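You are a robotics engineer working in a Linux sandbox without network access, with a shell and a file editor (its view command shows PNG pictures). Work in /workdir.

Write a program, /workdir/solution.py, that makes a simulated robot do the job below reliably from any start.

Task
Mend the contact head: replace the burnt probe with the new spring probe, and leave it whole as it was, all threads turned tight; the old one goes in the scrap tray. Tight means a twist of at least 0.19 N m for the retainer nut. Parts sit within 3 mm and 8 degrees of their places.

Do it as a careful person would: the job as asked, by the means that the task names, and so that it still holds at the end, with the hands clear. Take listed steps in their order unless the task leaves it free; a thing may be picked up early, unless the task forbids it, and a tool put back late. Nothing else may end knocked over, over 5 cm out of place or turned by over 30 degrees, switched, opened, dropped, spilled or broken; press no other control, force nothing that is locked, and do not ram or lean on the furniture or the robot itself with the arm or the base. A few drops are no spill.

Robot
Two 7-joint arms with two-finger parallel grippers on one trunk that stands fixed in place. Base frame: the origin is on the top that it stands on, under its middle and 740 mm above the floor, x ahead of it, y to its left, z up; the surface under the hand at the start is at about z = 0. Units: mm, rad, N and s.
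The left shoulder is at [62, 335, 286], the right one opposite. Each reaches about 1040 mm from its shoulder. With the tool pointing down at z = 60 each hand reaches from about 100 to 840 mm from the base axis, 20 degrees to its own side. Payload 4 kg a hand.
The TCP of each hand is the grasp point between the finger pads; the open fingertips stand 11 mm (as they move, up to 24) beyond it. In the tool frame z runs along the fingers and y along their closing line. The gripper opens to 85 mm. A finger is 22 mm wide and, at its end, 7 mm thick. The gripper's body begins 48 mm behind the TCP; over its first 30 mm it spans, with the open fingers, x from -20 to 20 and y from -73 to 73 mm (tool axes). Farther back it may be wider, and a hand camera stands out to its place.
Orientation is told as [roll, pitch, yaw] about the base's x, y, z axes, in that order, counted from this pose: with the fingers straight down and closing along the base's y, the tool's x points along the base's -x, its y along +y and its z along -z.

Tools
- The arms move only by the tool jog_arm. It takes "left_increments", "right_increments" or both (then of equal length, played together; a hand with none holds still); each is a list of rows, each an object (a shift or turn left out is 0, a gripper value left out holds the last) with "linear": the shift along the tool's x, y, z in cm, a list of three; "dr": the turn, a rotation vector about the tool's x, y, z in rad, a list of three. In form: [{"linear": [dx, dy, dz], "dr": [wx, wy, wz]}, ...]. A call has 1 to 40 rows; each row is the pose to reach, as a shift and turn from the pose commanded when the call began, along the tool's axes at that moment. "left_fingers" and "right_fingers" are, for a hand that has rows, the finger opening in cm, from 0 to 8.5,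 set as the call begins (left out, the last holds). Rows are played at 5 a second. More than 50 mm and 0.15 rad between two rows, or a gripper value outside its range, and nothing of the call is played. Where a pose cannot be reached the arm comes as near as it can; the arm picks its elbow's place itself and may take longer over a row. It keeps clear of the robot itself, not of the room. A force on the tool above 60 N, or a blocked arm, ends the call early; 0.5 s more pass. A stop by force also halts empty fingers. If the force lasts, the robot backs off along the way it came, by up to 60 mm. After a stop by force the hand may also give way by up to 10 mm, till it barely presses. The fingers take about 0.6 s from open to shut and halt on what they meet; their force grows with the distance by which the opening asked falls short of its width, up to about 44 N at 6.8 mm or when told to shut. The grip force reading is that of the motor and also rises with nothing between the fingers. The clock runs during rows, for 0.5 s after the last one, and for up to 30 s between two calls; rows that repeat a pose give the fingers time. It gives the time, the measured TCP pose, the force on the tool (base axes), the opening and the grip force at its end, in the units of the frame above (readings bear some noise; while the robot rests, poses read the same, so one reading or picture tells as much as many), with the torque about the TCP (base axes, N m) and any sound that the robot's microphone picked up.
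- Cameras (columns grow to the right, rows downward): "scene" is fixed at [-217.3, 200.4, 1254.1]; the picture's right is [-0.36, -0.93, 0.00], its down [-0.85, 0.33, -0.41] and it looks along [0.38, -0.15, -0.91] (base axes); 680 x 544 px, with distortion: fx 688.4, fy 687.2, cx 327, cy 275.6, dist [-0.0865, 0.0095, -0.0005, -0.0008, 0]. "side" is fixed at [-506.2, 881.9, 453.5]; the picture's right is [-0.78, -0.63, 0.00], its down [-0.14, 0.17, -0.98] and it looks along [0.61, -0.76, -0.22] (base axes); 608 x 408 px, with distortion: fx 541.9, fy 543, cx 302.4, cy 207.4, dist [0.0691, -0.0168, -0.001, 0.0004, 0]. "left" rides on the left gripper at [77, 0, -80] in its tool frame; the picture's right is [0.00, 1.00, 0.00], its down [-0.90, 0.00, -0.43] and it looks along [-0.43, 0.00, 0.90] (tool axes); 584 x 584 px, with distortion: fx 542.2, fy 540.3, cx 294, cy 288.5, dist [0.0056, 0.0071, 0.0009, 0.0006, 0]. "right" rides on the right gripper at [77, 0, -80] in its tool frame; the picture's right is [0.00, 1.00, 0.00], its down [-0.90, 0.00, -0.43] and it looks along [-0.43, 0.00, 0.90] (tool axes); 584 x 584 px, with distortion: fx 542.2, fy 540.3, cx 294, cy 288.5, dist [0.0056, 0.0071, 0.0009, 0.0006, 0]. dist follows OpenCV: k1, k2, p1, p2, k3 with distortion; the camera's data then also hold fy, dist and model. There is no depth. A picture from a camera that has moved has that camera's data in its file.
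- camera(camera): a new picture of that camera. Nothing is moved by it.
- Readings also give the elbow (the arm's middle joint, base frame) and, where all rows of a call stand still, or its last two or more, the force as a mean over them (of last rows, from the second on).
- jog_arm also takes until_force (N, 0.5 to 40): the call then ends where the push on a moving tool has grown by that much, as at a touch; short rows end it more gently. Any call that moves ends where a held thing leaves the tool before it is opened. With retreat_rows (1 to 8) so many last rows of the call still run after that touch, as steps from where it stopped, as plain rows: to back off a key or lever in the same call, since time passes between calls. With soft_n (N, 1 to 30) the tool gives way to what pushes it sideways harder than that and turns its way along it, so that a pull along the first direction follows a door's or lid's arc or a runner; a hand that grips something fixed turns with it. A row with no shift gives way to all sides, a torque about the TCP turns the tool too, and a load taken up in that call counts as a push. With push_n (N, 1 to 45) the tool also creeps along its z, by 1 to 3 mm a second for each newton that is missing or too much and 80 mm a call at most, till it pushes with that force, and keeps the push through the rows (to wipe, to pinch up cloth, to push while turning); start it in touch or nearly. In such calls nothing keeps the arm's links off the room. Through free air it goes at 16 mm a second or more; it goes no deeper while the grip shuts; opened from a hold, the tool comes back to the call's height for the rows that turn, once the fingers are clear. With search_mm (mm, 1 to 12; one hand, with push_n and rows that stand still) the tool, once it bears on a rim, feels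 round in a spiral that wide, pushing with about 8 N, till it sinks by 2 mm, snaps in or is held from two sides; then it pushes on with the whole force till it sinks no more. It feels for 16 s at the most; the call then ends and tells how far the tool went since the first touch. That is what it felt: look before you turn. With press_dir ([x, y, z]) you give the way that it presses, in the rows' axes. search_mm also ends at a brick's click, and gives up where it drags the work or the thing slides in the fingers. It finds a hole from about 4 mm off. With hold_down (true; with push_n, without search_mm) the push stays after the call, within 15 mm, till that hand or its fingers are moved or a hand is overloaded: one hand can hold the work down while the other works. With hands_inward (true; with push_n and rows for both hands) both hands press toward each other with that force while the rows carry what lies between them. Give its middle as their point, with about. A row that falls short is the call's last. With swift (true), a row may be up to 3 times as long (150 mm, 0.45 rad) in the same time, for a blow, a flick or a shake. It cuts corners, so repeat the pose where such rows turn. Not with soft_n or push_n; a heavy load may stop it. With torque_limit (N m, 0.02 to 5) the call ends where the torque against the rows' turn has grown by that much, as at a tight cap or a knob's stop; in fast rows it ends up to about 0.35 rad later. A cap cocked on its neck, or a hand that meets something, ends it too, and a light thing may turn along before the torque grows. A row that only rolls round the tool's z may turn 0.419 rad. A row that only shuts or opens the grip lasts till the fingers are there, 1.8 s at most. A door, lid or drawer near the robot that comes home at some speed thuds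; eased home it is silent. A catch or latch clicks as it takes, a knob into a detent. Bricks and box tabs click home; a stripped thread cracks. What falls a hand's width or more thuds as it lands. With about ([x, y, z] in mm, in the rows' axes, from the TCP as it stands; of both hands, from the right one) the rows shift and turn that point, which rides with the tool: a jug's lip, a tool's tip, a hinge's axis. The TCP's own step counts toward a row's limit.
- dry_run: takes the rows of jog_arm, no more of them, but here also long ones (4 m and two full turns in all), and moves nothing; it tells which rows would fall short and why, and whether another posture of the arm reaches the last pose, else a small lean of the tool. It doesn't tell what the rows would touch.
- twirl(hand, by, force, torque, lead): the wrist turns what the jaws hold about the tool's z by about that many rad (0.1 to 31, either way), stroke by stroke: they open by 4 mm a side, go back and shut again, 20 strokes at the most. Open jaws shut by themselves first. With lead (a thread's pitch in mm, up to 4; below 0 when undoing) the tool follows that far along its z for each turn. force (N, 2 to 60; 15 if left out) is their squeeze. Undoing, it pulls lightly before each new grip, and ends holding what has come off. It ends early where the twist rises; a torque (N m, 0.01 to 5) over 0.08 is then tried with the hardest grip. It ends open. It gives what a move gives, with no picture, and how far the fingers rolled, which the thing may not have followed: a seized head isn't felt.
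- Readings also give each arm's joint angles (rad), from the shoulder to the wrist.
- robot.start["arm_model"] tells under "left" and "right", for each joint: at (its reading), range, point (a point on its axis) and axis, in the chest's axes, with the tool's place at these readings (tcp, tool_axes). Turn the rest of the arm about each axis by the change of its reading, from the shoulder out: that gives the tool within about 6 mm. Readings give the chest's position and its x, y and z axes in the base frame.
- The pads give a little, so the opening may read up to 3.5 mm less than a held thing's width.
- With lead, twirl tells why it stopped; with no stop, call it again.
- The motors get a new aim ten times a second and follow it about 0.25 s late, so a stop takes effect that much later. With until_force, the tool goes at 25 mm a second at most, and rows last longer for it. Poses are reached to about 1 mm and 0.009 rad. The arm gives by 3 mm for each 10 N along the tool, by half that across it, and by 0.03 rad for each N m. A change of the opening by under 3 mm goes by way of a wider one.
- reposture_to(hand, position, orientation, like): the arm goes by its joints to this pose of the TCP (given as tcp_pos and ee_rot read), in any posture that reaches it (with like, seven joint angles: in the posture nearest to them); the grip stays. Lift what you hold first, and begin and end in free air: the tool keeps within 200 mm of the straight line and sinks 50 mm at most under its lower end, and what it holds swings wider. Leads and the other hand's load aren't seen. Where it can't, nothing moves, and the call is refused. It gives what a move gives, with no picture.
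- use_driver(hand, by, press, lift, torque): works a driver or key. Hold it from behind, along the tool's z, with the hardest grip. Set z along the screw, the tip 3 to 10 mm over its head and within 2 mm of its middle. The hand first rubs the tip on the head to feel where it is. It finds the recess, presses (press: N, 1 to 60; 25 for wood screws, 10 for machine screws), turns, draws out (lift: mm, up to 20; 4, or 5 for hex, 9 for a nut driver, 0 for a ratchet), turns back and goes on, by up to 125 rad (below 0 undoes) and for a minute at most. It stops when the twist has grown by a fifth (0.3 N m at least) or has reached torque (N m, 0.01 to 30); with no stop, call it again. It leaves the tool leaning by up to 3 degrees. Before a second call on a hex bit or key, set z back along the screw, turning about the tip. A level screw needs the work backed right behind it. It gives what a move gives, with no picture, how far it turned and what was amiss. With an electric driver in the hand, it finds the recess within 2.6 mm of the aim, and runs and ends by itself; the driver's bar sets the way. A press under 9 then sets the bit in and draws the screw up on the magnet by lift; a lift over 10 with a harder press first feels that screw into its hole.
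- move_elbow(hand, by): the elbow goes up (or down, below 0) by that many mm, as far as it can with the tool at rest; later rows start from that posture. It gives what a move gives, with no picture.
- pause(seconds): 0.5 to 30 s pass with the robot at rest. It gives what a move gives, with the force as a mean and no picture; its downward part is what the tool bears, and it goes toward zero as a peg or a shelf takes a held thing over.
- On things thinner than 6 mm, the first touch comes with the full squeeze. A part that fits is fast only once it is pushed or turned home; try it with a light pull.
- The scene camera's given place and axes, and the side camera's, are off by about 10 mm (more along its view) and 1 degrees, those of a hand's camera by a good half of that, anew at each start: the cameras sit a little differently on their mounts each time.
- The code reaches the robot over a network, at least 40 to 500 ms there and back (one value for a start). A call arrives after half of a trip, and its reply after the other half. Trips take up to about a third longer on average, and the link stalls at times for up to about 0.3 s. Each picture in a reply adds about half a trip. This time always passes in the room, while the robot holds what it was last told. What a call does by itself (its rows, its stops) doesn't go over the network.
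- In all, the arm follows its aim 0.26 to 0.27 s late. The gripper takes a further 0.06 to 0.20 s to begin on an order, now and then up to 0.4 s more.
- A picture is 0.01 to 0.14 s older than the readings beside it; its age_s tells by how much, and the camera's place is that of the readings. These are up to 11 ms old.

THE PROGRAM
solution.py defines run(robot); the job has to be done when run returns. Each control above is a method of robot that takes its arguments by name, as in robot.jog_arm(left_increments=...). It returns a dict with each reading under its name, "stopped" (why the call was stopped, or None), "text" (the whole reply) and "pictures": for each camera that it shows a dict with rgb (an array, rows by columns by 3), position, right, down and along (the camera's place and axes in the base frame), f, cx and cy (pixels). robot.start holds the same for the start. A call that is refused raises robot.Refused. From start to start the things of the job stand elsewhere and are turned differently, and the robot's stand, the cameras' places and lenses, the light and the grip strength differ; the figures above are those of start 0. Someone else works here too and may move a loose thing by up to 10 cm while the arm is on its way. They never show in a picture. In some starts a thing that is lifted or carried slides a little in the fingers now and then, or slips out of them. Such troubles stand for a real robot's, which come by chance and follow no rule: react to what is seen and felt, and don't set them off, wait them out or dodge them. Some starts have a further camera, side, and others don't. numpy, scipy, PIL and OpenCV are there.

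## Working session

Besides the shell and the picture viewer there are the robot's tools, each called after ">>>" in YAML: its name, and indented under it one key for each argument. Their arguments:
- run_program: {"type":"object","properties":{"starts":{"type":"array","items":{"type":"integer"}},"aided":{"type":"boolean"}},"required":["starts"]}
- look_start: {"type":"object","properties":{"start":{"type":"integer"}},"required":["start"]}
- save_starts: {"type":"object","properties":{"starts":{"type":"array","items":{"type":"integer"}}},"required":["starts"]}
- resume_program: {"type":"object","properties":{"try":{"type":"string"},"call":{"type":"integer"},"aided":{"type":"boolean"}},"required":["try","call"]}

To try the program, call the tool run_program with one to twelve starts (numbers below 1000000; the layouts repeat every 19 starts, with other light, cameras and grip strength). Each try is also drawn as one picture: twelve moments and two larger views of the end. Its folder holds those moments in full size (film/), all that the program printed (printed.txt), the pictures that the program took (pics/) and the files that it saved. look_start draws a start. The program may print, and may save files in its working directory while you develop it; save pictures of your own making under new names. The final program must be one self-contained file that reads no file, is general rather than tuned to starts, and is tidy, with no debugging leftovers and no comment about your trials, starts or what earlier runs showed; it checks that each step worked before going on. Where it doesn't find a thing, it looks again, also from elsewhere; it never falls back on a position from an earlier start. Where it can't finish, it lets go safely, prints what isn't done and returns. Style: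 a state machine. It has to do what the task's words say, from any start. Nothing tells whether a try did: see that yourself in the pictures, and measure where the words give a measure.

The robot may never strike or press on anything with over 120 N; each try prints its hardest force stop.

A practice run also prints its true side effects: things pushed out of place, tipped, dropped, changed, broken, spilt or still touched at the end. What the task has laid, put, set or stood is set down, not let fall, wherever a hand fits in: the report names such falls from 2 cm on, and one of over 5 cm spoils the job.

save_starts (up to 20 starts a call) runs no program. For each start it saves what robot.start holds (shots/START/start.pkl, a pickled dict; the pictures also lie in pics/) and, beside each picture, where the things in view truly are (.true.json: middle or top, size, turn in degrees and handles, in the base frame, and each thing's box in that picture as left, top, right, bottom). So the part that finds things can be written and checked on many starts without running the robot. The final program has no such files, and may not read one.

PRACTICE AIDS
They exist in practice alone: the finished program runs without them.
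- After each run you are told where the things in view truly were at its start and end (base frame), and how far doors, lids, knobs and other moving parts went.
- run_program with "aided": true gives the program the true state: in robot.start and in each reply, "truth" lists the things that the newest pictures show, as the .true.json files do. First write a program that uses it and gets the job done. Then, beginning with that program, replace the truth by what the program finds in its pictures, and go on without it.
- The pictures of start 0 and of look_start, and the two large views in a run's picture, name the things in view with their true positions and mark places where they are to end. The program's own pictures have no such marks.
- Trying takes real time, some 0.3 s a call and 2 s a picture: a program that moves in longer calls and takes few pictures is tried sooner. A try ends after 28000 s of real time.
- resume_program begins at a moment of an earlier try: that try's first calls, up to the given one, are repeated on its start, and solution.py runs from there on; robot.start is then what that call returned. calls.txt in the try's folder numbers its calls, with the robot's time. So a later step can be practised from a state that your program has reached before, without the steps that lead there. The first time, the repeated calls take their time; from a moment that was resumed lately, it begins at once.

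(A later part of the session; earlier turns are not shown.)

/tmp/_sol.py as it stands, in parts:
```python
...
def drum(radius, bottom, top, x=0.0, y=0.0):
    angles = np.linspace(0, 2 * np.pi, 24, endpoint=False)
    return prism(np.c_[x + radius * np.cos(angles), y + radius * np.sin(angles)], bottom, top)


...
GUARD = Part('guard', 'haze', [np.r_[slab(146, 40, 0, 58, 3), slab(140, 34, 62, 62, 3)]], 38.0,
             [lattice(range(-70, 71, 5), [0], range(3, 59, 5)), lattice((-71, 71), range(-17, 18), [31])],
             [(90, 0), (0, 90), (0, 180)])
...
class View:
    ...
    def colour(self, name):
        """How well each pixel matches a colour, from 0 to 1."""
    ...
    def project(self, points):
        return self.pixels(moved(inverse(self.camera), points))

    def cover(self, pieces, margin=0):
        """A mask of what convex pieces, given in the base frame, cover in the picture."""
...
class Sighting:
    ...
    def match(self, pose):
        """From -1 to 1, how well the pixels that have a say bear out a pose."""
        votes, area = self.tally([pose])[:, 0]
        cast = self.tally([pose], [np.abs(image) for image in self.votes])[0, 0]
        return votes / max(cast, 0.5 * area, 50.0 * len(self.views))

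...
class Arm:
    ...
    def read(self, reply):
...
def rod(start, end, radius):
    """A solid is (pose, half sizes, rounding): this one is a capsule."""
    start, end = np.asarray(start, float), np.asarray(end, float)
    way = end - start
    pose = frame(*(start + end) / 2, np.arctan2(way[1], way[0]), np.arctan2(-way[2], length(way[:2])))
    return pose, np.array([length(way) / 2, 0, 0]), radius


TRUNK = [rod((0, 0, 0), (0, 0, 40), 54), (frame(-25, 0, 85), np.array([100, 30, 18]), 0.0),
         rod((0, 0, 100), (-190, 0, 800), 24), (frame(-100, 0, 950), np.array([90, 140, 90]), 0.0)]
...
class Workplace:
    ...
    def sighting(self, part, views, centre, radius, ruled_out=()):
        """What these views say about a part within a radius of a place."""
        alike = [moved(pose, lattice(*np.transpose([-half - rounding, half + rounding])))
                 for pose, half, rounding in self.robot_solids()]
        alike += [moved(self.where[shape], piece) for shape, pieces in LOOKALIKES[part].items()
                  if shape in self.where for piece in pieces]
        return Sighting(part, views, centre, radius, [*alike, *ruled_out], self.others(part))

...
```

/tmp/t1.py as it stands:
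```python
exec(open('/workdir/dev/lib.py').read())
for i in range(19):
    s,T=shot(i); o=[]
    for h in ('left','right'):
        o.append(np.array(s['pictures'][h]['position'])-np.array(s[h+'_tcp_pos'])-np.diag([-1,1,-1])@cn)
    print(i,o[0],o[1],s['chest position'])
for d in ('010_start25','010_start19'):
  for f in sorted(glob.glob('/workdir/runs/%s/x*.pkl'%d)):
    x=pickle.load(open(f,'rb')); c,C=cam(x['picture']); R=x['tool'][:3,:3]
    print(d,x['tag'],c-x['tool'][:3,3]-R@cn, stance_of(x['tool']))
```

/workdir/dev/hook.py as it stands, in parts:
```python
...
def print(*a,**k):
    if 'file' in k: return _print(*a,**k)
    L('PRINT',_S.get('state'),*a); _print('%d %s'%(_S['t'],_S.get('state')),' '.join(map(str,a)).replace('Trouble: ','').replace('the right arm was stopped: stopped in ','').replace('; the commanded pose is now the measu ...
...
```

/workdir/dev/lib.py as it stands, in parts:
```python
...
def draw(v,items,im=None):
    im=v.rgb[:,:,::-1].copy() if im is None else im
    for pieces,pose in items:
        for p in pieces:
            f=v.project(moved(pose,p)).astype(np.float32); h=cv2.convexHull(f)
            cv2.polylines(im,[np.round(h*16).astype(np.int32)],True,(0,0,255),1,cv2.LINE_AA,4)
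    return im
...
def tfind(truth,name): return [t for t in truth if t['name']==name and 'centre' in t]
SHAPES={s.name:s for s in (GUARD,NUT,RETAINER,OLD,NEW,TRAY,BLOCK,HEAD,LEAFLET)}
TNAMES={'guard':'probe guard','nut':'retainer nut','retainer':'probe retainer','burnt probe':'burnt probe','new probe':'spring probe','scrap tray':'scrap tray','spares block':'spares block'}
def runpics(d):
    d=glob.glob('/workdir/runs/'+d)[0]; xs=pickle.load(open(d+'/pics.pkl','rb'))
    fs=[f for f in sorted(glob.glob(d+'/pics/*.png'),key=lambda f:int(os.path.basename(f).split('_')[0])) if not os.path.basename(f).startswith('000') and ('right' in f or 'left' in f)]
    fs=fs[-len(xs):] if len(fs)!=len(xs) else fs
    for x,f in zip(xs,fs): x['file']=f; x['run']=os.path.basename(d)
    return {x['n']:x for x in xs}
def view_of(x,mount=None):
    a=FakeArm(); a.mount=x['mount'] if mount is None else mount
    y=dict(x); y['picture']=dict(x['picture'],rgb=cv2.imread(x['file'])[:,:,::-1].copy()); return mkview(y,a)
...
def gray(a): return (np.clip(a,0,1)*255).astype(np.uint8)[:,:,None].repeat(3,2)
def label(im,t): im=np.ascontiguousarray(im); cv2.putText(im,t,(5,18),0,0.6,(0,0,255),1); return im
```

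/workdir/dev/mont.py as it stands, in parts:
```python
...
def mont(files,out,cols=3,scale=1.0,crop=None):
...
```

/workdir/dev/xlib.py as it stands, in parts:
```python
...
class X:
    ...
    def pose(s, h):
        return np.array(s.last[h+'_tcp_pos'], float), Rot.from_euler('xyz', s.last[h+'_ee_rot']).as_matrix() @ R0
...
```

```bash
cd /workdir && awk '$1>=565 && $1<=730' runs/014_start70/log.txt | cut -c1-330 | sed 's/the force on the tool changed by as much as was asked; the commanded pose now lies on the/T/'; grep -n "confirm\|LOCATE\|match\|feel_top" runs/014_start70/log.txt | cut -c1-200
```

```text
 567.8    #202 jog_arm {'n': 17, 'until_force': 6} [316.2, 299.5, 25.8] [2.36 0.  ]  w 46.1 F [0.5, -0.4, 0.5] Mz 0.03 q [ 1.18 -0.17  1.1 ] 
 570.2    #204 jog_arm {'n': 3} [315.8, 300.9, 25.6] [ 2.36 -0.  ]  w 46.1 F [-0.1, 0.6, -0.2] Mz 0.0 q [ 1.18 -0.17  1.1 ] 
 573.4    #206 jog_arm {'n': 1, 'fingers': 0.0} [315.8, 300.9, 25.8] [2.36 0.  ]  w 24.0 F [-0.9, 0.8, 0.4] Mz -0.01 q [ 1.18 -0.17  1.1 ] 
 576.7    #208 jog_arm {'n': 7, 'until_force': 20} [314.8, 300.6, 41.9] [2.36 0.  ] IN[-0.1 -0.3  3.1] tilt 0 w 24.0 F [0.2, 0.7, -0.9] Mz -0.06 q [ 1.16 -0.17  1.1 ] 
 578.2    #209 jog_arm {'n': 4} [315.9, 301.9, 56.8] [2.36 0.  ] IN[0.5 0.1 3. ] tilt 0 w 24.0 F [1.1, 0.1, -0.4] Mz 0.01 q [ 1.15 -0.17  1.11] 
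 582.2    #210 jog_arm {'n': 15} [190.4, 28.9, 124.7] [ 1.57 -0.  ] IN[ 0.7 -0.3  2.9] tilt 0 w 24.0 F [-0.9, 0.6, -2.0] Mz 0.02 q [ 0.43 -0.02  0.35] 
 583.9    #211 jog_arm {'n': 5} [189.8, 29.5, 114.8] [ 1.57 -0.  ] IN[0.1 0.3 3. ] tilt 0 w 24.0 F [0.6, -0.1, -0.7] Mz -0.03 q [ 0.45 -0.02  0.34] 
 586.3    #213 jog_arm {'n': 3} [189.4, 31.0, 112.5] [ 1.57 -0.  ] IN[0.6 0.7 2.7] tilt 0 w 24.0 F [-0.6, 0.0, -0.6] Mz -0.03 q [ 0.45 -0.02  0.34] 
 588.8    #215 jog_arm {'n': 3} [189.4, 30.6, 114.9] [ 1.57 -0.  ] IN[-0.  -0.3  3.1] tilt 0 w 24.0 F [-0.9, 1.0, -0.4] Mz 0.01 q [ 0.45 -0.02  0.34] 
 594.4    #217 jog_arm {'n': 24, 'until_force': 5} [190.8, 30.8, 90.4] [ 1.57 -0.  ] IN[0.7 0.3 2.6] tilt 0 w 24.0 F [-1.0, -0.1, -0.4] Mz -0.02 q [0.5  0.   0.36] ['stopped in row 18 (right hand): the force on the tool changed by as much as was asked; the commanded pose now lies on th']
 602.8    #219 jog_arm {'n': 3, 'push_n': 8, 'search_mm': 4} [189.1, 29.3, 90.8] [1.58 0.01] IN[-0.  -0.4  2. ] tilt 1 w 24.0 F [0.3, -0.2, 0.0] Mz -0.01 q [0.49 0.   0.35] ['the right tool went since the first touch: [-1.7, -1.6, 0.5]', 'stopped in row 3 (right hand): it sank and bears again, or is held from two sides; the comm
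 604.3    #220 jog_arm {'n': 9, 'until_force': 5} [189.4, 29.3, 90.6] [1.59 0.01] IN[ 0.  -0.5  2.8] tilt 0 w 24.0 F [0.2, 0.9, 1.1] Mz 0.0 q [ 0.49 -0.01  0.36] ['stopped in row 4 (right hand): T']
 622.8    #222 jog_arm {'n': 3, 'push_n': 8, 'search_mm': 4} [189.5, 30.0, 90.1] [1.58 0.02] IN[0.  0.4 2.3] tilt 0 w 24.0 F [-0.8, 1.4, 6.5] Mz -0.07 q [ 0.49 -0.03  0.34] ['the right tool went since the first touch: [0.3, -0.1, -0.2]']
 624.1    #223 jog_arm {'n': 8, 'until_force': 5} [190.1, 29.6, 90.3] [1.59 0.02] IN[ 0.4 -0.3  2.5] tilt 0 w 24.0 F [-0.3, 0.4, -0.6] Mz 0.01 q [ 0.49 -0.03  0.35] ['stopped in row 3 (right hand): T']
 642.4    #225 jog_arm {'n': 3, 'push_n': 8, 'search_mm': 4} [190.4, 30.6, 90.1] [1.57 0.  ] IN[-0.2  0.4  2.3] tilt 0 w 24.0 F [-3.2, -2.1, 10.0] Mz -0.02 q [ 0.5  -0.03  0.3 ] ['the right tool went since the first touch: [-0.2, 1.0, -0.2]']
 642.4 PRINT fit_retainer Trouble: the retainer does not go into its place.
 642.4 STATE recover (share 1.00)
 645.9    #227 jog_arm {'n': 8, 'until_force': 20} [191.1, 30.1, 107.2] [1.57 0.01] IN[0.2 0.6 2.4] tilt 1 w 24.0 F [-3.0, 0.3, 0.7] Mz 0.04 q [ 0.46 -0.04  0.31] 
 647.4    #228 jog_arm {'n': 4} [192.3, 30.7, 120.9] [1.57 0.01] IN[-0.5 -0.6  2.1] tilt 1 w 24.0 F [-0.7, -1.0, -0.6] Mz -0.01 q [ 0.43 -0.04  0.3 ] 
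 652.1    #229 jog_arm {'n': 12} [302.1, 205.3, 78.0] [1.57 0.01] IN[-75.4 -35.6  51.3] tilt 0 w 0.2 F [-0.6, -0.7, 0.1] Mz 0.0 q [ 0.87 -0.04  0.39] ['stopped in row 12 (right hand): the held thing left the tool; the commanded pose is now the measured one']
 652.1 PRINT recover Trouble: the right arm was stopped: stopped in row 12 (right hand): the held thing left the tool; the commanded pose is now the measured one.
 652.1 STATE recover (share 1.00)
 654.6    #231 jog_arm {'n': 1, 'fingers': 0.82} [302.0, 205.3, 77.9] [1.57 0.01]  w 8.0 F [-0.3, 0.0, 0.6] Mz 0.02 q [ 0.87 -0.04  0.39] 
 657.7    #233 jog_arm {'n': 6} [301.5, 203.9, 223.3] [1.57 0.01]  w 8.0 F [-0.4, -0.2, 0.5] Mz 0.01 q [ 0.72 -0.06  0.39] 
 659.9    #234 jog_arm {'n': 7, 'fingers': 8.5} [282.8, 178.7, 346.1] [1.14 0.44]  w 85.3 F [-0.3, 0.1, -0.3] Mz -0.02 q [ 0.28 -0.01 -0.03] 
 661.1   look #236 [282.7  178.7  346.3    1.14   0.44]
 661.1   match retainer 1 ([267.0, 130.2, 5.0], -95, 0) 0.99
 666.1    #237 jog_arm {'n': 18, 'fingers': 8.5} [340.7, 56.7, 218.5] [-0.8  -0.14]  w 85.3 F [-0.6, 0.5, 0.3] Mz 0.04 q [ 0.48  0.38 -1.42] 
 667.3   look #239 [340.7   56.8  218.6   -0.8   -0.14]
 670.9    #240 jog_arm {'n': 12, 'fingers': 8.5} [356.4, 184.2, 220.2] [ 0.5  -0.14]  w 85.3 F [-0.1, 0.1, 0.7] Mz 0.01 q [ 0.86  0.11 -0.47] 
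 672.1   look #242 [356.3  184.1  220.3    0.5   -0.14]
 675.7    #243 jog_arm {'n': 12, 'fingers': 8.5} [237.9, 229.5, 219.9] [ 1.8  -0.15]  w 85.3 F [0.4, 0.6, -0.8] Mz 0.02 q [ 0.85 -0.12  0.45] 
 676.8   look #245 [237.2  230.2  219.8    1.8   -0.15]
 680.4    #246 jog_arm {'n': 12, 'fingers': 8.5} [160.7, 130.3, 218.5] [ 3.1  -0.16]  w 85.3 F [-1.0, 0.0, -0.2] Mz 0.03 q [ 0.49 -0.41  1.38] 
 681.5   look #248 [160.7  130.4  218.5    3.1   -0.16]
 681.5   match retainer 5 ([266.7, 130.2, 5.0], -94, 0) 0.98
 681.5   LOCATE retainer ok ([266.7, 130.2, 5.0], 86, 0) TRUE ([267.0, 130.0, 5.0], -95.0, 0, [0.0, 10.0])
 681.5 STATE fit_retainer (share 0.98)
 691.3    #249 jog_arm {'n': 15, 'fingers': 4.6} [266.9, 131.2, 96.8] [ 1.49 -0.  ]  w 46.2 F [-0.9, 0.4, 0.2] Mz -0.04 q [ 0.69 -0.03  0.32] 
 692.5   look #251 [266.8  131.3   96.8    1.49  -0.  ]
 692.5   confirm retainer ok ([267.0, 130.0, 5.0], 85, 0) share 1.00 TRUE ([267.0, 130.0, 5.0], -95.0, 0, [0.0, 10.0])
 694.2    #252 jog_arm {'n': 3} [266.3, 130.3, 97.0] [ 1.49 -0.  ]  w 46.2 F [0.1, 0.2, 0.7] Mz -0.02 q [ 0.69 -0.03  0.32] 
 699.5    #254 jog_arm {'n': 17, 'until_force': 6} [267.2, 129.4, 25.3] [ 1.49 -0.  ]  w 46.2 F [0.5, 0.2, -0.4] Mz 0.02 q [ 0.81 -0.03  0.31] 
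 702.0    #256 jog_arm {'n': 1, 'fingers': 0.0} [267.2, 129.5, 25.4] [ 1.49 -0.  ]  w 24.0 F [-0.3, -0.3, 0.2] Mz -0.02 q [ 0.81 -0.03  0.31] 
 705.3    #258 jog_arm {'n': 7, 'until_force': 20} [268.1, 130.1, 42.6] [ 1.49 -0.  ] IN[-0.5 -0.2  0.2] tilt 0 w 24.0 F [0.6, 0.1, 0.1] Mz 0.01 q [ 0.78 -0.04  0.31] 
 706.8    #259 jog_arm {'n': 4} [266.5, 131.2, 56.1] [ 1.49 -0.  ] IN[ 0.5  0.3 -0.3] tilt 0 w 24.0 F [0.1, -0.1, -0.7] Mz 0.0 q [ 0.76 -0.04  0.3 ] 
 710.3    #260 jog_arm {'n': 13} [186.6, 29.2, 124.0] [ 1.57 -0.01] IN[-0.4  0.3 -0.4] tilt 0 w 24.0 F [-0.5, 0.5, -0.5] Mz 0.0 q [ 0.43 -0.05  0.29] 
 712.0    #261 jog_arm {'n': 5} [188.5, 29.2, 112.6] [ 1.57 -0.01] IN[-0.4  0.4  0.2] tilt 0 w 24.0 F [-0.7, -0.3, -0.6] Mz 0.01 q [ 0.45 -0.05  0.29] 
 714.5    #263 jog_arm {'n': 3} [189.9, 29.4, 113.6] [ 1.57 -0.01] IN[ 0.4 -0.   0.2] tilt 0 w 24.0 F [0.0, -0.2, -0.7] Mz -0.04 q [ 0.45 -0.05  0.29] 
 720.8    #265 jog_arm {'n': 24, 'until_force': 5} [190.1, 30.4, 87.2] [ 1.57 -0.01] IN[ 0.3 -0.3 -0.2] tilt 0 w 24.0 F [0.2, 0.1, 1.0] Mz -0.01 q [ 0.5  -0.04  0.29] ['stopped in row 22 (right hand): the force on the tool changed by as much as was asked; the commanded pose now lies on th']
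 723.3    #267 jog_arm {'n': 1, 'fingers': 4.6} [190.1, 30.4, 87.2] [ 1.57 -0.01]  w 46.4 F [0.7, -0.3, 1.0] Mz 0.0 q [ 0.5  -0.04  0.28] 
 726.6    #269 jog_arm {'n': 7} [191.7, 30.6, 156.1] [ 1.57 -0.01]  w 46.4 F [-0.7, 0.8, -0.7] Mz 0.0 q [ 0.37 -0.07  0.3 ] 
 727.8   look #271 [191.6   30.6  156.     1.57  -0.01]
 727.8 STATE fit_nut (share 0.99)
68: 148.7   match guard 1 ([317.5, 10.0, 31.0], 90, 0) 0.81
69: 148.7   confirm guard ok ([316.6, 10.7, 31.0], 90, 0) share 0.81 TRUE ([317.0, 11.0, 31.0], -90.0, 0, [0.0, 62.0])
91: 378.9   confirm nut ok ([81.9, 120.5, 11.5], -61, 0) share 1.00 TRUE ([82.0, 120.0, 12.0], -43.0, 0, [0.0, 23.0])
109: 423.6   confirm retainer ok ([315.9, 300.4, 5.0], 135, 0) share 1.00 TRUE ([316.0, 300.0, 5.0], -45.0, 0, [0.0, 10.0])
139: 496.7   confirm burnt probe ok ([216.0, -230.7, 27.0], -70, 0) share 0.70 TRUE ([225.0, -246.0, 10.0], -146.0, 90, [2.0, 18.0])
144: 502.1   confirm new probe ok ([286.2, 175.0, 23.0], 54, 0) share 0.68 TRUE ([286.0, 175.0, 23.0], -156.0, 0, [0.0, 46.0])
165: 558.3   confirm retainer ok ([316.1, 300.4, 5.0], 135, 0) share 1.00 TRUE ([316.0, 300.0, 5.0], -45.0, 0, [0.0, 10.0])
194: 661.1   match retainer 1 ([267.0, 130.2, 5.0], -95, 0) 0.99
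203: 681.5   match retainer 5 ([266.7, 130.2, 5.0], -94, 0) 0.98
204: 681.5   LOCATE retainer ok ([266.7, 130.2, 5.0], 86, 0) TRUE ([267.0, 130.0, 5.0], -95.0, 0, [0.0, 10.0])
208: 692.5   confirm retainer ok ([267.0, 130.0, 5.0], 85, 0) share 1.00 TRUE ([267.0, 130.0, 5.0], -95.0, 0, [0.0, 10.0])
224: 731.4   confirm nut ok ([82.1, 120.4, 11.5], -61, 0) share 0.98 TRUE ([82.0, 120.0, 12.0], -43.0, 0, [0.0, 23.0])
249: 958.2   feel_top 94.5
253: 961.4   match guard 1 ([317.9, 9.9, 31.0], 89, 0) 0.08
254: 961.4   confirm guard RAISED ([316.6, 10.7, 31.0], 90, 0) share 0.08 TRUE ([317.0, 11.0, 31.0], -90.0, 0, [0.0, 62.0])
261: 970.8   match guard 1 ([318.1, 9.9, 31.0], -90, 0) 0.99
273: 996.0   match guard 5 ([319.0, 10.0, 31.0], 90, 0) 0.78
274: 996.0   LOCATE guard ok ([319.0, 10.0, 31.0], 90, 0) TRUE ([317.0, 11.0, 31.0], -90.0, 0, [0.0, 62.0])
279:1019.1   feel_top 61.7
284:1028.4   match guard 1 ([316.9, 11.2, 31.0], -90, 0) 0.58
285:1028.4   confirm guard ok ([319.0, 10.0, 31.0], -90, 0) share 0.58 TRUE ([317.0, 11.0, 31.0], -90.0, 0, [0.0, 62.0])
308:1096.5   feel_top 101.8
314:1109.3   feel_top 101.89999999999999
```

```bash
cd /workdir && grep -n "confirm\|LOCATE\|match\|feel_top\|STATE\|spot" runs/014_start72/log.txt | cut -c1-200 | head -70; awk '$1>=300 && $1<=345' runs/014_start72/log.txt | cut -c1-330
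```

```text
1:   0.0 STATE find_head (share 0.00)
5:   0.0 STATE ready_arms (share 0.00)
8:  13.1 STATE survey (share 0.00)
17:  26.7 STATE calibrate_camera (share 0.29)
38:  68.5 STATE find_tray_and_spare (share 0.81)
39:  68.5   spot scrap tray True [721.6    9.39   0.    -0.17] score 0.96 share 0.82 TRUE ([720.0, 10.0, 15.0], 0.0, 0, [0.0, 30.0])
40:  68.5   spot spares block True [259.68  -9.75   0.    -0.04] score 1.00 share 0.85 TRUE ([260.0, -10.0, 8.0], 0.0, 0, [0.0, 16.0])
41:  68.5   spot new probe True [ 387.81 -148.12    0.      6.76] score 0.63 share 0.92 TRUE ([388.0, -148.0, 23.0], -3.0, 0, [0.0, 46.0])
42:  68.5 STATE remove_guard (share 0.92)
55: 120.3   match guard 1 ([559.6, -137.9, 31.0], -178, 0) 0.96
56: 120.3   confirm guard ok ([560.4, -136.2, 31.0], -180, 0) share 0.96 TRUE ([560.0, -136.0, 31.0], 0.0, 0, [0.0, 62.0])
57: 120.3 STATE remove_nut (share 0.96)
72: 333.3 STATE recover (share 0.96)
76: 342.2   match nut 1 ([533.8, -208.6, 11.5], -89, 0) 0.99
87: 367.7   match nut 5 ([533.8, -208.9, 11.5], -79, 0) 0.83
88: 367.7   LOCATE nut ok ([533.8, -208.9, 11.5], -79, 0) TRUE ([534.0, -209.0, 12.0], 91.0, 0, [0.0, 23.0])
89: 367.7 STATE remove_nut (share 0.83)
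90: 367.7 STATE remove_retainer (share 0.83)
104: 417.0   confirm retainer ok ([486.9, -298.4, 5.0], 180, 0) share 0.99 TRUE ([487.0, -298.0, 5.0], 0.0, 0, [0.0, 10.0])
105: 417.0 STATE find_burnt_probe (share 0.99)
109: 422.7 STATE scrap_burnt_probe (share 0.99)
112: 427.8   spot scrap tray True [720.23   9.7    0.    -0.17] score 0.97 share 1.00 TRUE ([720.0, 10.0, 15.0], 0.0, 0, [0.0, 30.0])
121: 451.8   spot scrap tray False [720.23   9.7    0.    -0.17] score 0.89 share 0.00 TRUE ([720.0, 10.0, 15.0], 0.0, 0, [0.0, 30.0])
124: 456.8   spot scrap tray False [720.23   9.7    0.    -0.17] score 0.85 share 0.25 TRUE ([720.0, 10.0, 15.0], 0.0, 0, [0.0, 30.0])
127: 460.6   spot scrap tray True [719.82   9.79   0.    -0.05] score 0.97 share 1.00 TRUE ([720.0, 10.0, 15.0], 0.0, 0, [0.0, 30.0])
131: 474.8 STATE recover (share 1.00)
142: 500.7   match burnt probe 1 ([722.0, -118.4, 23.0], -44, 0) 0.27
151: 522.9   match burnt probe 5 ([721.8, -120.0, 23.0], 34, 0) -0.29
152: 522.9   match burnt probe 1 ([776.7, 52.4, 23.0], -63, 0) 0.0
155: 537.7   match burnt probe 1 ([489.9, -10.4, 23.0], 139, 0) -0.21
158: 542.5   match burnt probe 1 ([734.6, -119.4, 23.0], -24, 0) 0.0
161: 547.7   match burnt probe 1 ([430.8, -281.1, 6.0], 21, 90) 0.0
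164: 553.2   match burnt probe 1 ([336.8, -468.9, 23.0], -97, 0) 0.0
167: 558.4   match burnt probe 1 ([763.9, -648.2, 23.0], 176, 0) 0.0
170: 565.6   match burnt probe 1 ([529.3, 97.3, 23.0], -179, 0) 0.0
173: 573.7   match burnt probe 1 ([328.9, -653.4, 23.0], 89, 0) 0.0
178: 582.8   match burnt probe 1 ([473.0, -21.7, 6.0], -152, 90) 0.0
183: 595.4   match burnt probe 1 ([404.1, -270.7, 23.0], 44, 0) 0.0
188: 610.4   match burnt probe 1 ([274.6, 84.1, 23.0], -179, 0) 0.0
192: 620.9   match burnt probe 1 ([716.3, -791.4, 23.0], -119, 0) 0.0
195: 627.3   match burnt probe 1 ([91.6, -552.0, 23.0], -68, 0) 0.0
199: 634.6   match burnt probe 1 ([372.0, -741.0, 23.0], 32, 0) 0.0
204: 645.1   match burnt probe 1 ([-198.5, -22.4, 23.0], -63, 0) 0.0
209: 657.9   match burnt probe 1 ([53.6, -613.8, 23.0], -131, 0) 0.0
214: 672.6   match burnt probe 1 ([8.3, 43.6, 23.0], -131, 0) 0.0
219: 693.6   match burnt probe 1 ([-13.3, -629.9, 23.0], 70, 0) 0.0
224: 706.0   match burnt probe 1 ([26.7, -726.2, 23.0], 2, 0) 0.0
225: 706.0   LOCATE burnt probe RAISED ([721.9, -119.2, 23.0], -151, 0) TRUE ([722.0, -119.0, 23.0], 56.0, 0, [0.0, 46.0])
227: 706.0 STATE recover (share 0.00)
233: 720.7   match burnt probe 1 ([723.0, -118.2, 23.0], 121, 0) 0.29
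242: 743.2   match burnt probe 5 ([722.7, -119.1, 23.0], 62, 0) -0.28
243: 743.2   match burnt probe 1 ([776.5, 51.2, 23.0], -63, 0) 0.0
246: 758.0   match burnt probe 1 ([489.0, -10.3, 23.0], -54, 0) -0.11
249: 762.9   match burnt probe 1 ([734.8, -118.1, 23.0], -24, 0) 0.0
252: 767.9   match burnt probe 1 ([499.0, -10.9, 23.0], -43, 0) -0.32
255: 773.2   match burnt probe 1 ([339.4, -466.8, 23.0], -97, 0) 0.0
258: 778.2   match burnt probe 1 ([598.9, -518.9, 23.0], -8, 0) 0.0
261: 785.2   match burnt probe 1 ([530.1, 98.0, 23.0], -179, 0) 0.0
264: 793.0   match burnt probe 1 ([438.6, -649.0, 23.0], -50, 0) 0.0
269: 801.6   match burnt probe 1 ([462.0, -34.1, 23.0], -165, 0) 0.0
274: 813.8   match burnt probe 1 ([404.7, -270.9, 23.0], 44, 0) 0.0
279: 828.5   match burnt probe 1 ([272.3, 83.8, 23.0], -179, 0) 0.0
283: 838.7   match burnt probe 1 ([663.7, -879.9, 23.0], 70, 0) 0.0
286: 844.9   match burnt probe 1 ([91.0, -555.2, 23.0], -68, 0) 0.0
290: 852.0   match burnt probe 1 ([371.4, -741.0, 23.0], 32, 0) 0.0
295: 863.0   match burnt probe 1 ([-198.3, -20.4, 23.0], -63, 0) 0.0
300: 875.3   match burnt probe 1 ([53.6, -610.4, 23.0], -131, 0) 0.0
305: 893.0   match burnt probe 1 ([10.4, 44.8, 23.0], -131, 0) 0.0
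310: 911.1   match burnt probe 1 ([-13.4, -631.1, 23.0], 70, 0) 0.0
315: 923.4   match burnt probe 1 ([24.9, -726.8, 23.0], 2, 0) 0.0
 318.0    #66 twirl {'hand': 'right', 'by': -31, 'force': 25, 'lead': -1.25} [469.1, -11.0, 119.1] [-2.1  -0.01]  w 23.0 F [0.1, -0.2, 0.1] Mz -0.02 q [ 0.92 -0.99  2.92] ['fingers rolled: -6.283', 'strokes: 3', 'stopped: it has come off its thread and is still held']
 319.0    #67 jog_arm {'n': 1, 'fingers': 0.0} [469.1, -11.0, 119.0] [-2.1  -0.01]  w 23.0 F [0.3, 1.3, -0.2] Mz -0.02 q [ 0.92 -0.99  2.92] 
 321.9    #69 jog_arm {'n': 4, 'until_force': 20} [469.3, -10.8, 125.2] [-2.1  -0.01] IN[-0.  -0.2  1.5] tilt 1 w 23.0 F [-0.3, 0.9, 0.2] Mz -0.01 q [ 0.91 -1.    2.92] 
 323.4    #70 jog_arm {'n': 4} [469.3, -10.5, 138.7] [-2.1  -0.01] IN[ 0.2 -0.4  1. ] tilt 1 w 23.0 F [-0.1, 0.4, -0.6] Mz -0.01 q [ 0.89 -1.01  2.93] 
 327.9    #71 jog_arm {'n': 7} [468.7, -11.7, 328.8] [-2.1  -0.01] IN[0.4 0.  1.1] tilt 1 w 23.0 F [0.3, -0.2, 0.4] Mz 0.03 q [ 0.74 -1.19  3.06] 
 333.3    #72 reposture_to {'hand': 'right'} [541.1, -225.0, 329.8] [ 1.84 -0.01] IN[ 20.4  -3.3 296. ] tilt 0 w 0.0 F [1.0, -0.3, -0.3] Mz -0.01 q [0.44 0.   1.62] ['heard: thud', 'stopped (right hand): the held thing left the tool; the commanded pose is now the measured one']
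 333.3 PRINT remove_nut Trouble: the right arm was stopped: stopped (right hand): the held thing left the tool; the commanded pose is now the measured one.
 333.3 STATE recover (share 0.96)
 335.8    #74 jog_arm {'n': 1, 'fingers': 0.8} [541.1, -224.9, 329.7] [ 1.84 -0.01]  w 7.8 F [0.3, -0.4, -0.9] Mz -0.03 q [0.44 0.   1.62] 
 340.9    #76 jog_arm {'n': 15, 'fingers': 8.5} [513.1, -236.8, 321.1] [0.21 0.44]  w 85.2 F [0.4, -0.7, -0.2] Mz 0.01 q [0.08 0.18 0.04] 
 342.2   look #78 [ 513.1  -236.9   320.9     0.21    0.44]
 342.2   match nut 1 ([533.8, -208.6, 11.5], -89, 0) 0.99
```

```bash
cd /workdir && cat dev/show.py dev/mont.py dev/t1.py; sed -n 131,152p runs/014_start72/log.txt | grep look; awk '$1>=465 && $1<=497' runs/014_start70/log.txt | cut -c1-200
```

```text
exec(open('/workdir/dev/lib.py').read())
ims=[]; cols=4; sc=0.8
for a in sys.argv[1:]:
    if a.startswith('c='): cols=int(a[2:]); continue
    if a.startswith('s='): sc=float(a[2:]); continue
    d,ns=a.split(':'); P=runpics(d)
    for n in ns.split(','):
        w=n.endswith('w'); n=int(n.rstrip('w')); x=P[n] if n>=0 else list(P.values())[n]
        ims.append(label(gray(view_of(x).warm.astype(float)*5+0.2) if w else cv2.imread(x['file']),'%s #%d %s'%(x['run'],x['n'],x['state'])))
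mont.mont(ims,'/workdir/v/m.png',cols,sc)
import sys, pickle, cv2, numpy as np, os
def load(f):
    if f.endswith('.pkl'): return pickle.load(open(f,'rb'))['rgb'][:,:,::-1].copy()
    return cv2.imread(f)
def mont(files,out,cols=3,scale=1.0,crop=None):
    ims=[]
    for f in files:
        im=load(f) if isinstance(f,str) else f
        if crop: im=im[crop[1]:crop[3],crop[0]:crop[2]]
        im=cv2.resize(im,None,fx=scale,fy=scale,interpolation=cv2.INTER_CUBIC if scale>1 else cv2.INTER_AREA)
        if isinstance(f,str): cv2.putText(im,'/'.join(f.split('/')[-3:]).replace('runs/','').replace('pics/',''),(5,15),0,0.45,(0,0,255),1)
        ims.append(im)
    H=max(i.shape[0] for i in ims); W=max(i.shape[1] for i in ims)
    cols=min(cols,len(ims))
    rows=(len(ims)+cols-1)//cols
    M=np.zeros((rows*H,cols*W,3),np.uint8)
    for k,im in enumerate(ims): M[k//cols*H:k//cols*H+im.shape[0],k%cols*W:k%cols*W+im.shape[1]]=im
    cv2.imwrite(out,M)
if __name__=='__main__':
    import argparse
    a=argparse.ArgumentParser(); a.add_argument('files',nargs='+'); a.add_argument('-o',default='/workdir/v/m.png'); a.add_argument('-c',type=int,default=3); a.add_argument('-s',type=float,default=1); a.add_argument('--crop',type=int,nargs=4)
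    a=a.parse_args(); mont(a.files,a.o,a.c,a.s,a.crop)
__name__='x'; exec(open('/workdir/dev/fallen.py').read())
import time
np.set_printoptions(precision=1,suppress=True,linewidth=200)
class Place(Workplace):
    def __init__(s,x,part):
        s.where={SHAPES[k]:p for k,p in x['where'].items() if k!=part.name and k in SHAPES}
        good=[t for t in tfind(x['truth'],'spring probe') if abs(t['foot_top_z'][0]-32)<1]
        for q,t in zip(SEATED,good): s.where[q]=tpose(t)
    def robot_solids(s): return TRUNK+[rod((62,y,0),(62,y,286),54) for y in (-335,335)]
    def seats(s,part): return [s.where[HEAD]@frame(z=z) for z in {GUARD:[],NUT:[79.5],RETAINER:[62],OLD:[],NEW:[]}[part]]
for name in sys.argv[2].split(','):
    part=SHAPES[name]; ims=[]; bad=[]
    for run,t,xs in cases(sys.argv[1],name):
        one=len(sys.argv)>3
        sel=xs[:1] if one else xs[-5:]
        vs=[view_of(x) for x in sel]; W=Place(xs[-1],part)
        t0=time.time(); S=W.sighting(part,vs,t['centre'],330 if one else part.size.max()/2+55); pose=max(S.at_rest(),key=lambda f:f[1])[0] if one else S.best_pose(W.seats(part),W.solids())
        c=moved(pose,part.middle)
        print(name[:5],run[-2:],'err',c-t['centre'],'tilt %.0f/%d'%(np.degrees(np.arccos(np.clip(pose[2,2],-1,1))),t['tilt']),'z %d'%t['centre'][2],'match %.2f %.2f'%(S.match(pose),np.divide(*S.tally([pose])[:,0])),'%.1fs'%(time.time()-t0),'seen' if any(abs(length(np.array(u.get('centre',[0,0,999]))-t['centre']))<1 for u in sel[0]['truth']) else 'UNSEEN',flush=True)
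        r=max(30,part.size.max()*0.7)
        for v,vo in list(zip(vs,S.votes))[-4:]:
            ims.append(label(crop(v,draw(v,[(part.face(pose),pose)],gray(vo/2+0.5)),t['centre'],r),run[-2:]))
        if length(c-t["centre"])>10: bad+=[label(draw(v,[(part.pieces,pose)],gray(vo/2+0.5)),run[-2:]) for v,vo in zip(vs,S.votes)][-4:]
    mont.mont(ims,'/workdir/v/m_%s.png'%name[:3],8,1.0)
    if bad: mont.mont(bad,'/workdir/v/bad_%s.png'%name[:3],4,0.5)
 500.7   look #153 [ 694.9  -134.6   321.1     0.31    0.44]
 507.4   look #156 [ 714.3  -165.2   149.9    -1.64   -0.15]
 512.6   look #159 [ 733.1  -127.4   157.     -0.34    0.1 ]
 517.6   look #162 [ 732.6  -110.4   157.6     0.96    0.1 ]
 522.9   look #165 [695.9  -81.2  150.     2.26  -0.15]
 465.2   look #152 [ 215.5  -219.6    95.9     0.79   -0.2 ]
 465.2   spot scrap tray False [ 210.38 -220.61    0.     90.05] score 0.75 share 0.32 TRUE ([210.0, -220.0, 15.0], -90.0, 0, [0.0, 30.0])
 471.5    #153 jog_arm {'n': 25} [224.0, -250.0, 345.3] [2.12 0.44] IN[-0.2  0.3 -0.5] tilt 37 w 11.9 F [-0.1, 0.3, -0.3] Mz 0.02 q [-0.17  0.21  2.24] 
 472.7   look #155 [ 224.   -250.    345.2     2.12    0.44]
 472.7   spot scrap tray True [ 209.88 -220.17    0.     90.09] score 0.92 share 0.91 TRUE ([210.0, -220.0, 15.0], -90.0, 0, [0.0, 30.0])
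 481.9    #156 jog_arm {'n': 40, 'until_force': 4} [224.2, -249.1, 147.1] [2.12 0.44] IN[ 0.1  0.2 -0.6] tilt 37 w 11.9 F [-1.1, 0.0, 0.1] Mz 0.0 q [0.19 0.24 2.67] 
 486.6    #157 jog_arm {'n': 20, 'until_force': 4} [225.2, -250.5, 57.7] [2.12 0.44] IN[-0.6 -0.1 -0.3] tilt 37 w 11.9 F [-0.4, -0.7, -0.6] Mz -0.04 q [ 0.53 -0.13  2.89] 
 489.7    #158 jog_arm {'n': 27, 'until_force': 3} [224.9, -249.6, 43.0] [2.12 0.44] IN[-0.8  0.2 -0. ] tilt 37 w 11.9 F [0.7, -0.5, 0.9] Mz -0.02 q [ 0.64 -0.45  2.5 ] ['stopped in row 12 (right hand
 492.2    #160 jog_arm {'n': 1, 'fingers': 3.4} [224.8, -249.6, 43.0] [2.13 0.44]  w 34.4 F [0.1, 0.2, 0.0] Mz -0.02 q [ 0.64 -0.45  2.5 ] 
 495.5    #162 jog_arm {'n': 7} [224.4, -250.9, 112.8] [2.13 0.44]  w 34.4 F [-0.7, 0.1, -0.9] Mz 0.04 q [ 0.36 -0.51  2.46] 
 496.7   look #164 [ 224.2  -250.8   112.7     2.13    0.44]
 496.7   confirm burnt probe ok ([216.0, -230.7, 27.0], -70, 0) share 0.70 TRUE ([225.0, -246.0, 10.0], -146.0, 90, [2.0, 18.0])
 496.7 STATE scrap_burnt_probe (share 0.70)
 496.7 STATE fit_new_probe (share 0.70)
```

```bash
cd /workdir && cat > dev/t6.py <<'EOF'
exec(open('/workdir/dev/lib.py').read())
ims=[]
for a in sys.argv[2:]:
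    d,ns=a.split(':'); P=runpics(d)
    for n in ns.split(','):
        x=P[int(n)]; v=view_of(x); t=tfind(x['truth'],TNAMES[sys.argv[1]])
        c=v.project(np.array([t[0]['centre']],float))[0].astype(int) if t else np.array([292,292]); c=np.clip(c,90,584-90)
        cr=lambda im:cv2.resize(np.ascontiguousarray(im[c[1]-90:c[1]+90,c[0]-90:c[0]+90]),None,fx=1.4,fy=1.4)
        ims.append([label(cr(v.rgb[:,:,::-1]),d[-2:]+'#'+n),cr(gray(v.colour(SHAPES[sys.argv[1]].colour))),cr(gray(v.warm.astype(float)*2.5)),cr(gray(v.light.astype(float)*0.4+0.9))])
        if t:
            m=v.cover([drum(3,-15,3)+t[0]['centre']])>0; print(a,n,[np.percentile(i[m].astype(float),[20,50,80]).round(2) for i in (v.warm,v.verdant,v.light)],np.median(v.rgb[m],axis=0),np.median(v.rgb.reshape(-1,3),axis=0))
mont.mont([i[k] for k in range(4) for i in ims],'/workdir/v/m.png',len(ims),1.0)
EOF
python3 dev/t6.py 'burnt probe' 014_start72:153,156,159,162,165 014_start70:164
```

```text
014_start72:153,156,159,162,165 153 [array([0.33, 0.36, 0.37]), array([-0.07, -0.06, -0.05]), array([-1.16, -0.95, -0.76])] [64. 52. 46.] [117. 146. 183.]
014_start72:153,156,159,162,165 156 [array([0.12, 0.2 , 0.4 ]), array([-0.06, -0.05, -0.03]), array([-1.69, -1.38, -1.07])] [33. 32. 34.] [117. 144. 180.]
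014_start72:153,156,159,162,165 159 [array([0.13, 0.25, 0.4 ]), array([-0.06, -0.05, -0.04]), array([-1.78, -1.61, -1.41])] [22. 20. 22.] [103. 124. 155.]
014_start72:153,156,159,162,165 162 [array([0.15, 0.3 , 0.41]), array([-0.07, -0.05, -0.03]), array([-1.57, -1.35, -0.93])] [31. 28. 29.] [104. 129. 155.]
014_start72:153,156,159,162,165 165 [array([0.18, 0.26, 0.41]), array([-0.08, -0.06, -0.05]), array([-1.58, -1.41, -1.16])] [35. 31. 32.] [119. 142. 180.]
014_start70:164 164 [array([0.25, 0.28, 0.45]), array([-0.06, -0.05, -0.04]), array([-1.29, -1.25, -1.04])] [41. 35. 32.] [117. 120. 106.]
```

View /workdir/v/m.png

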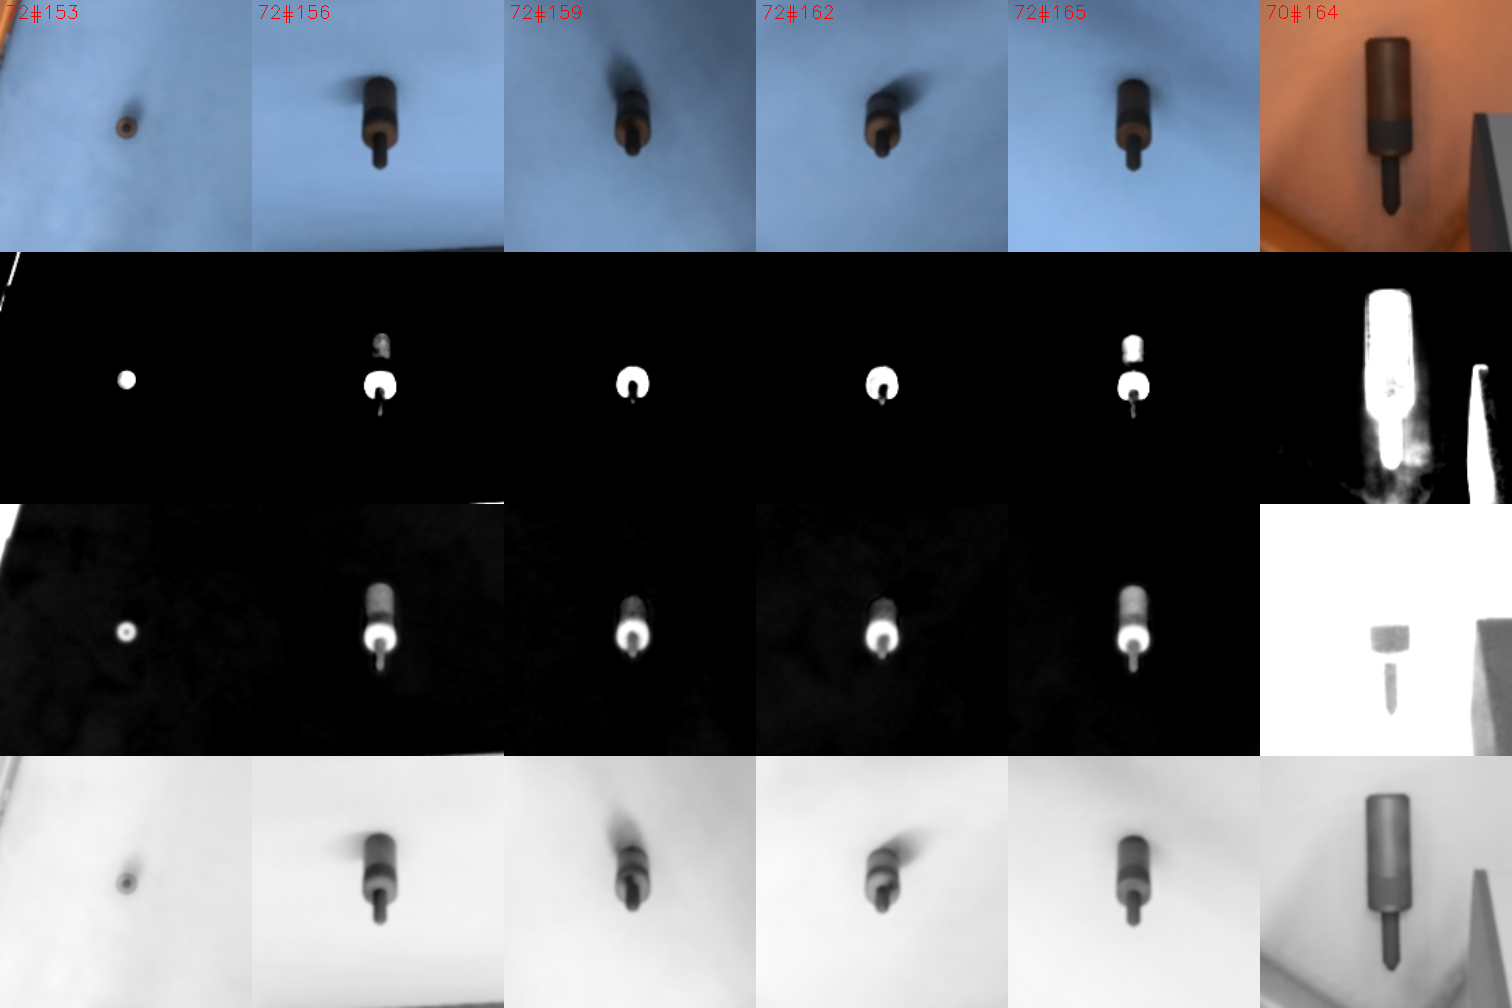

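```bash
cd /workdir && grep -B1 "match guard 1" runs/014_start70/log.txt | cut -c1-120; cat > dev/t7.py <<'EOF'
exec(open('/workdir/dev/lib.py').read())
class Place(Workplace):
    def __init__(s,x):
        s.where={SHAPES[k]:p for k,p in x['where'].items() if k in SHAPES}
    def robot_solids(s): return TRUNK+[rod((62,y,0),(62,y,286),54) for y in (-335,335)]
ims=[]
for a in sys.argv[1:]:
    d,ns=a.split(':'); P=runpics(d)
    for n in ns.split(','):
        x=P[int(n)]; v=view_of(x); W=Place(x); pose=W.where[GUARD]; S=W.sighting(GUARD,[v],pose[:3,3],130)
        print(a,n,S.match(pose))
        ims+=[label(draw(v,[(GUARD.pieces,pose)]),n),gray(S.votes[0]/2+0.5),gray(v.warm.astype(float)*8+0.3)]
mont.mont(ims,'/workdir/v/m.png',3,0.7)
EOF
python3 dev/t7.py 014_start70:$(grep -B1 "match guard 1" runs/014_start70/log.txt | grep -o "look #[0-9]*" | cut -c7- | sed -n '1p;2p;4p' | paste -sd,)
```

```text
 148.7   look #74 [316.1   10.6  131.5    1.58  -0.  ]
 148.7   match guard 1 ([317.5, 10.0, 31.0], 90, 0) 0.81
--
 961.4   look #312 [317.3   12.   132.1    1.58  -0.  ]
 961.4   match guard 1 ([317.9, 9.9, 31.0], 89, 0) 0.08
--
 970.8   look #319 [295.3  -17.   346.6    0.93   0.44]
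 970.8   match guard 1 ([318.1, 9.9, 31.0], -90, 0) 0.99
--
1028.4   look #343 [318.7    9.1  130.5   -1.56  -0.  ]
1028.4   match guard 1 ([316.9, 11.2, 31.0], -90, 0) 0.58
014_start70:74,312,343 74 0.7984899131074409
014_start70:74,312,343 312 0.06170082047332498
014_start70:74,312,343 343 0.5606124622509581
```

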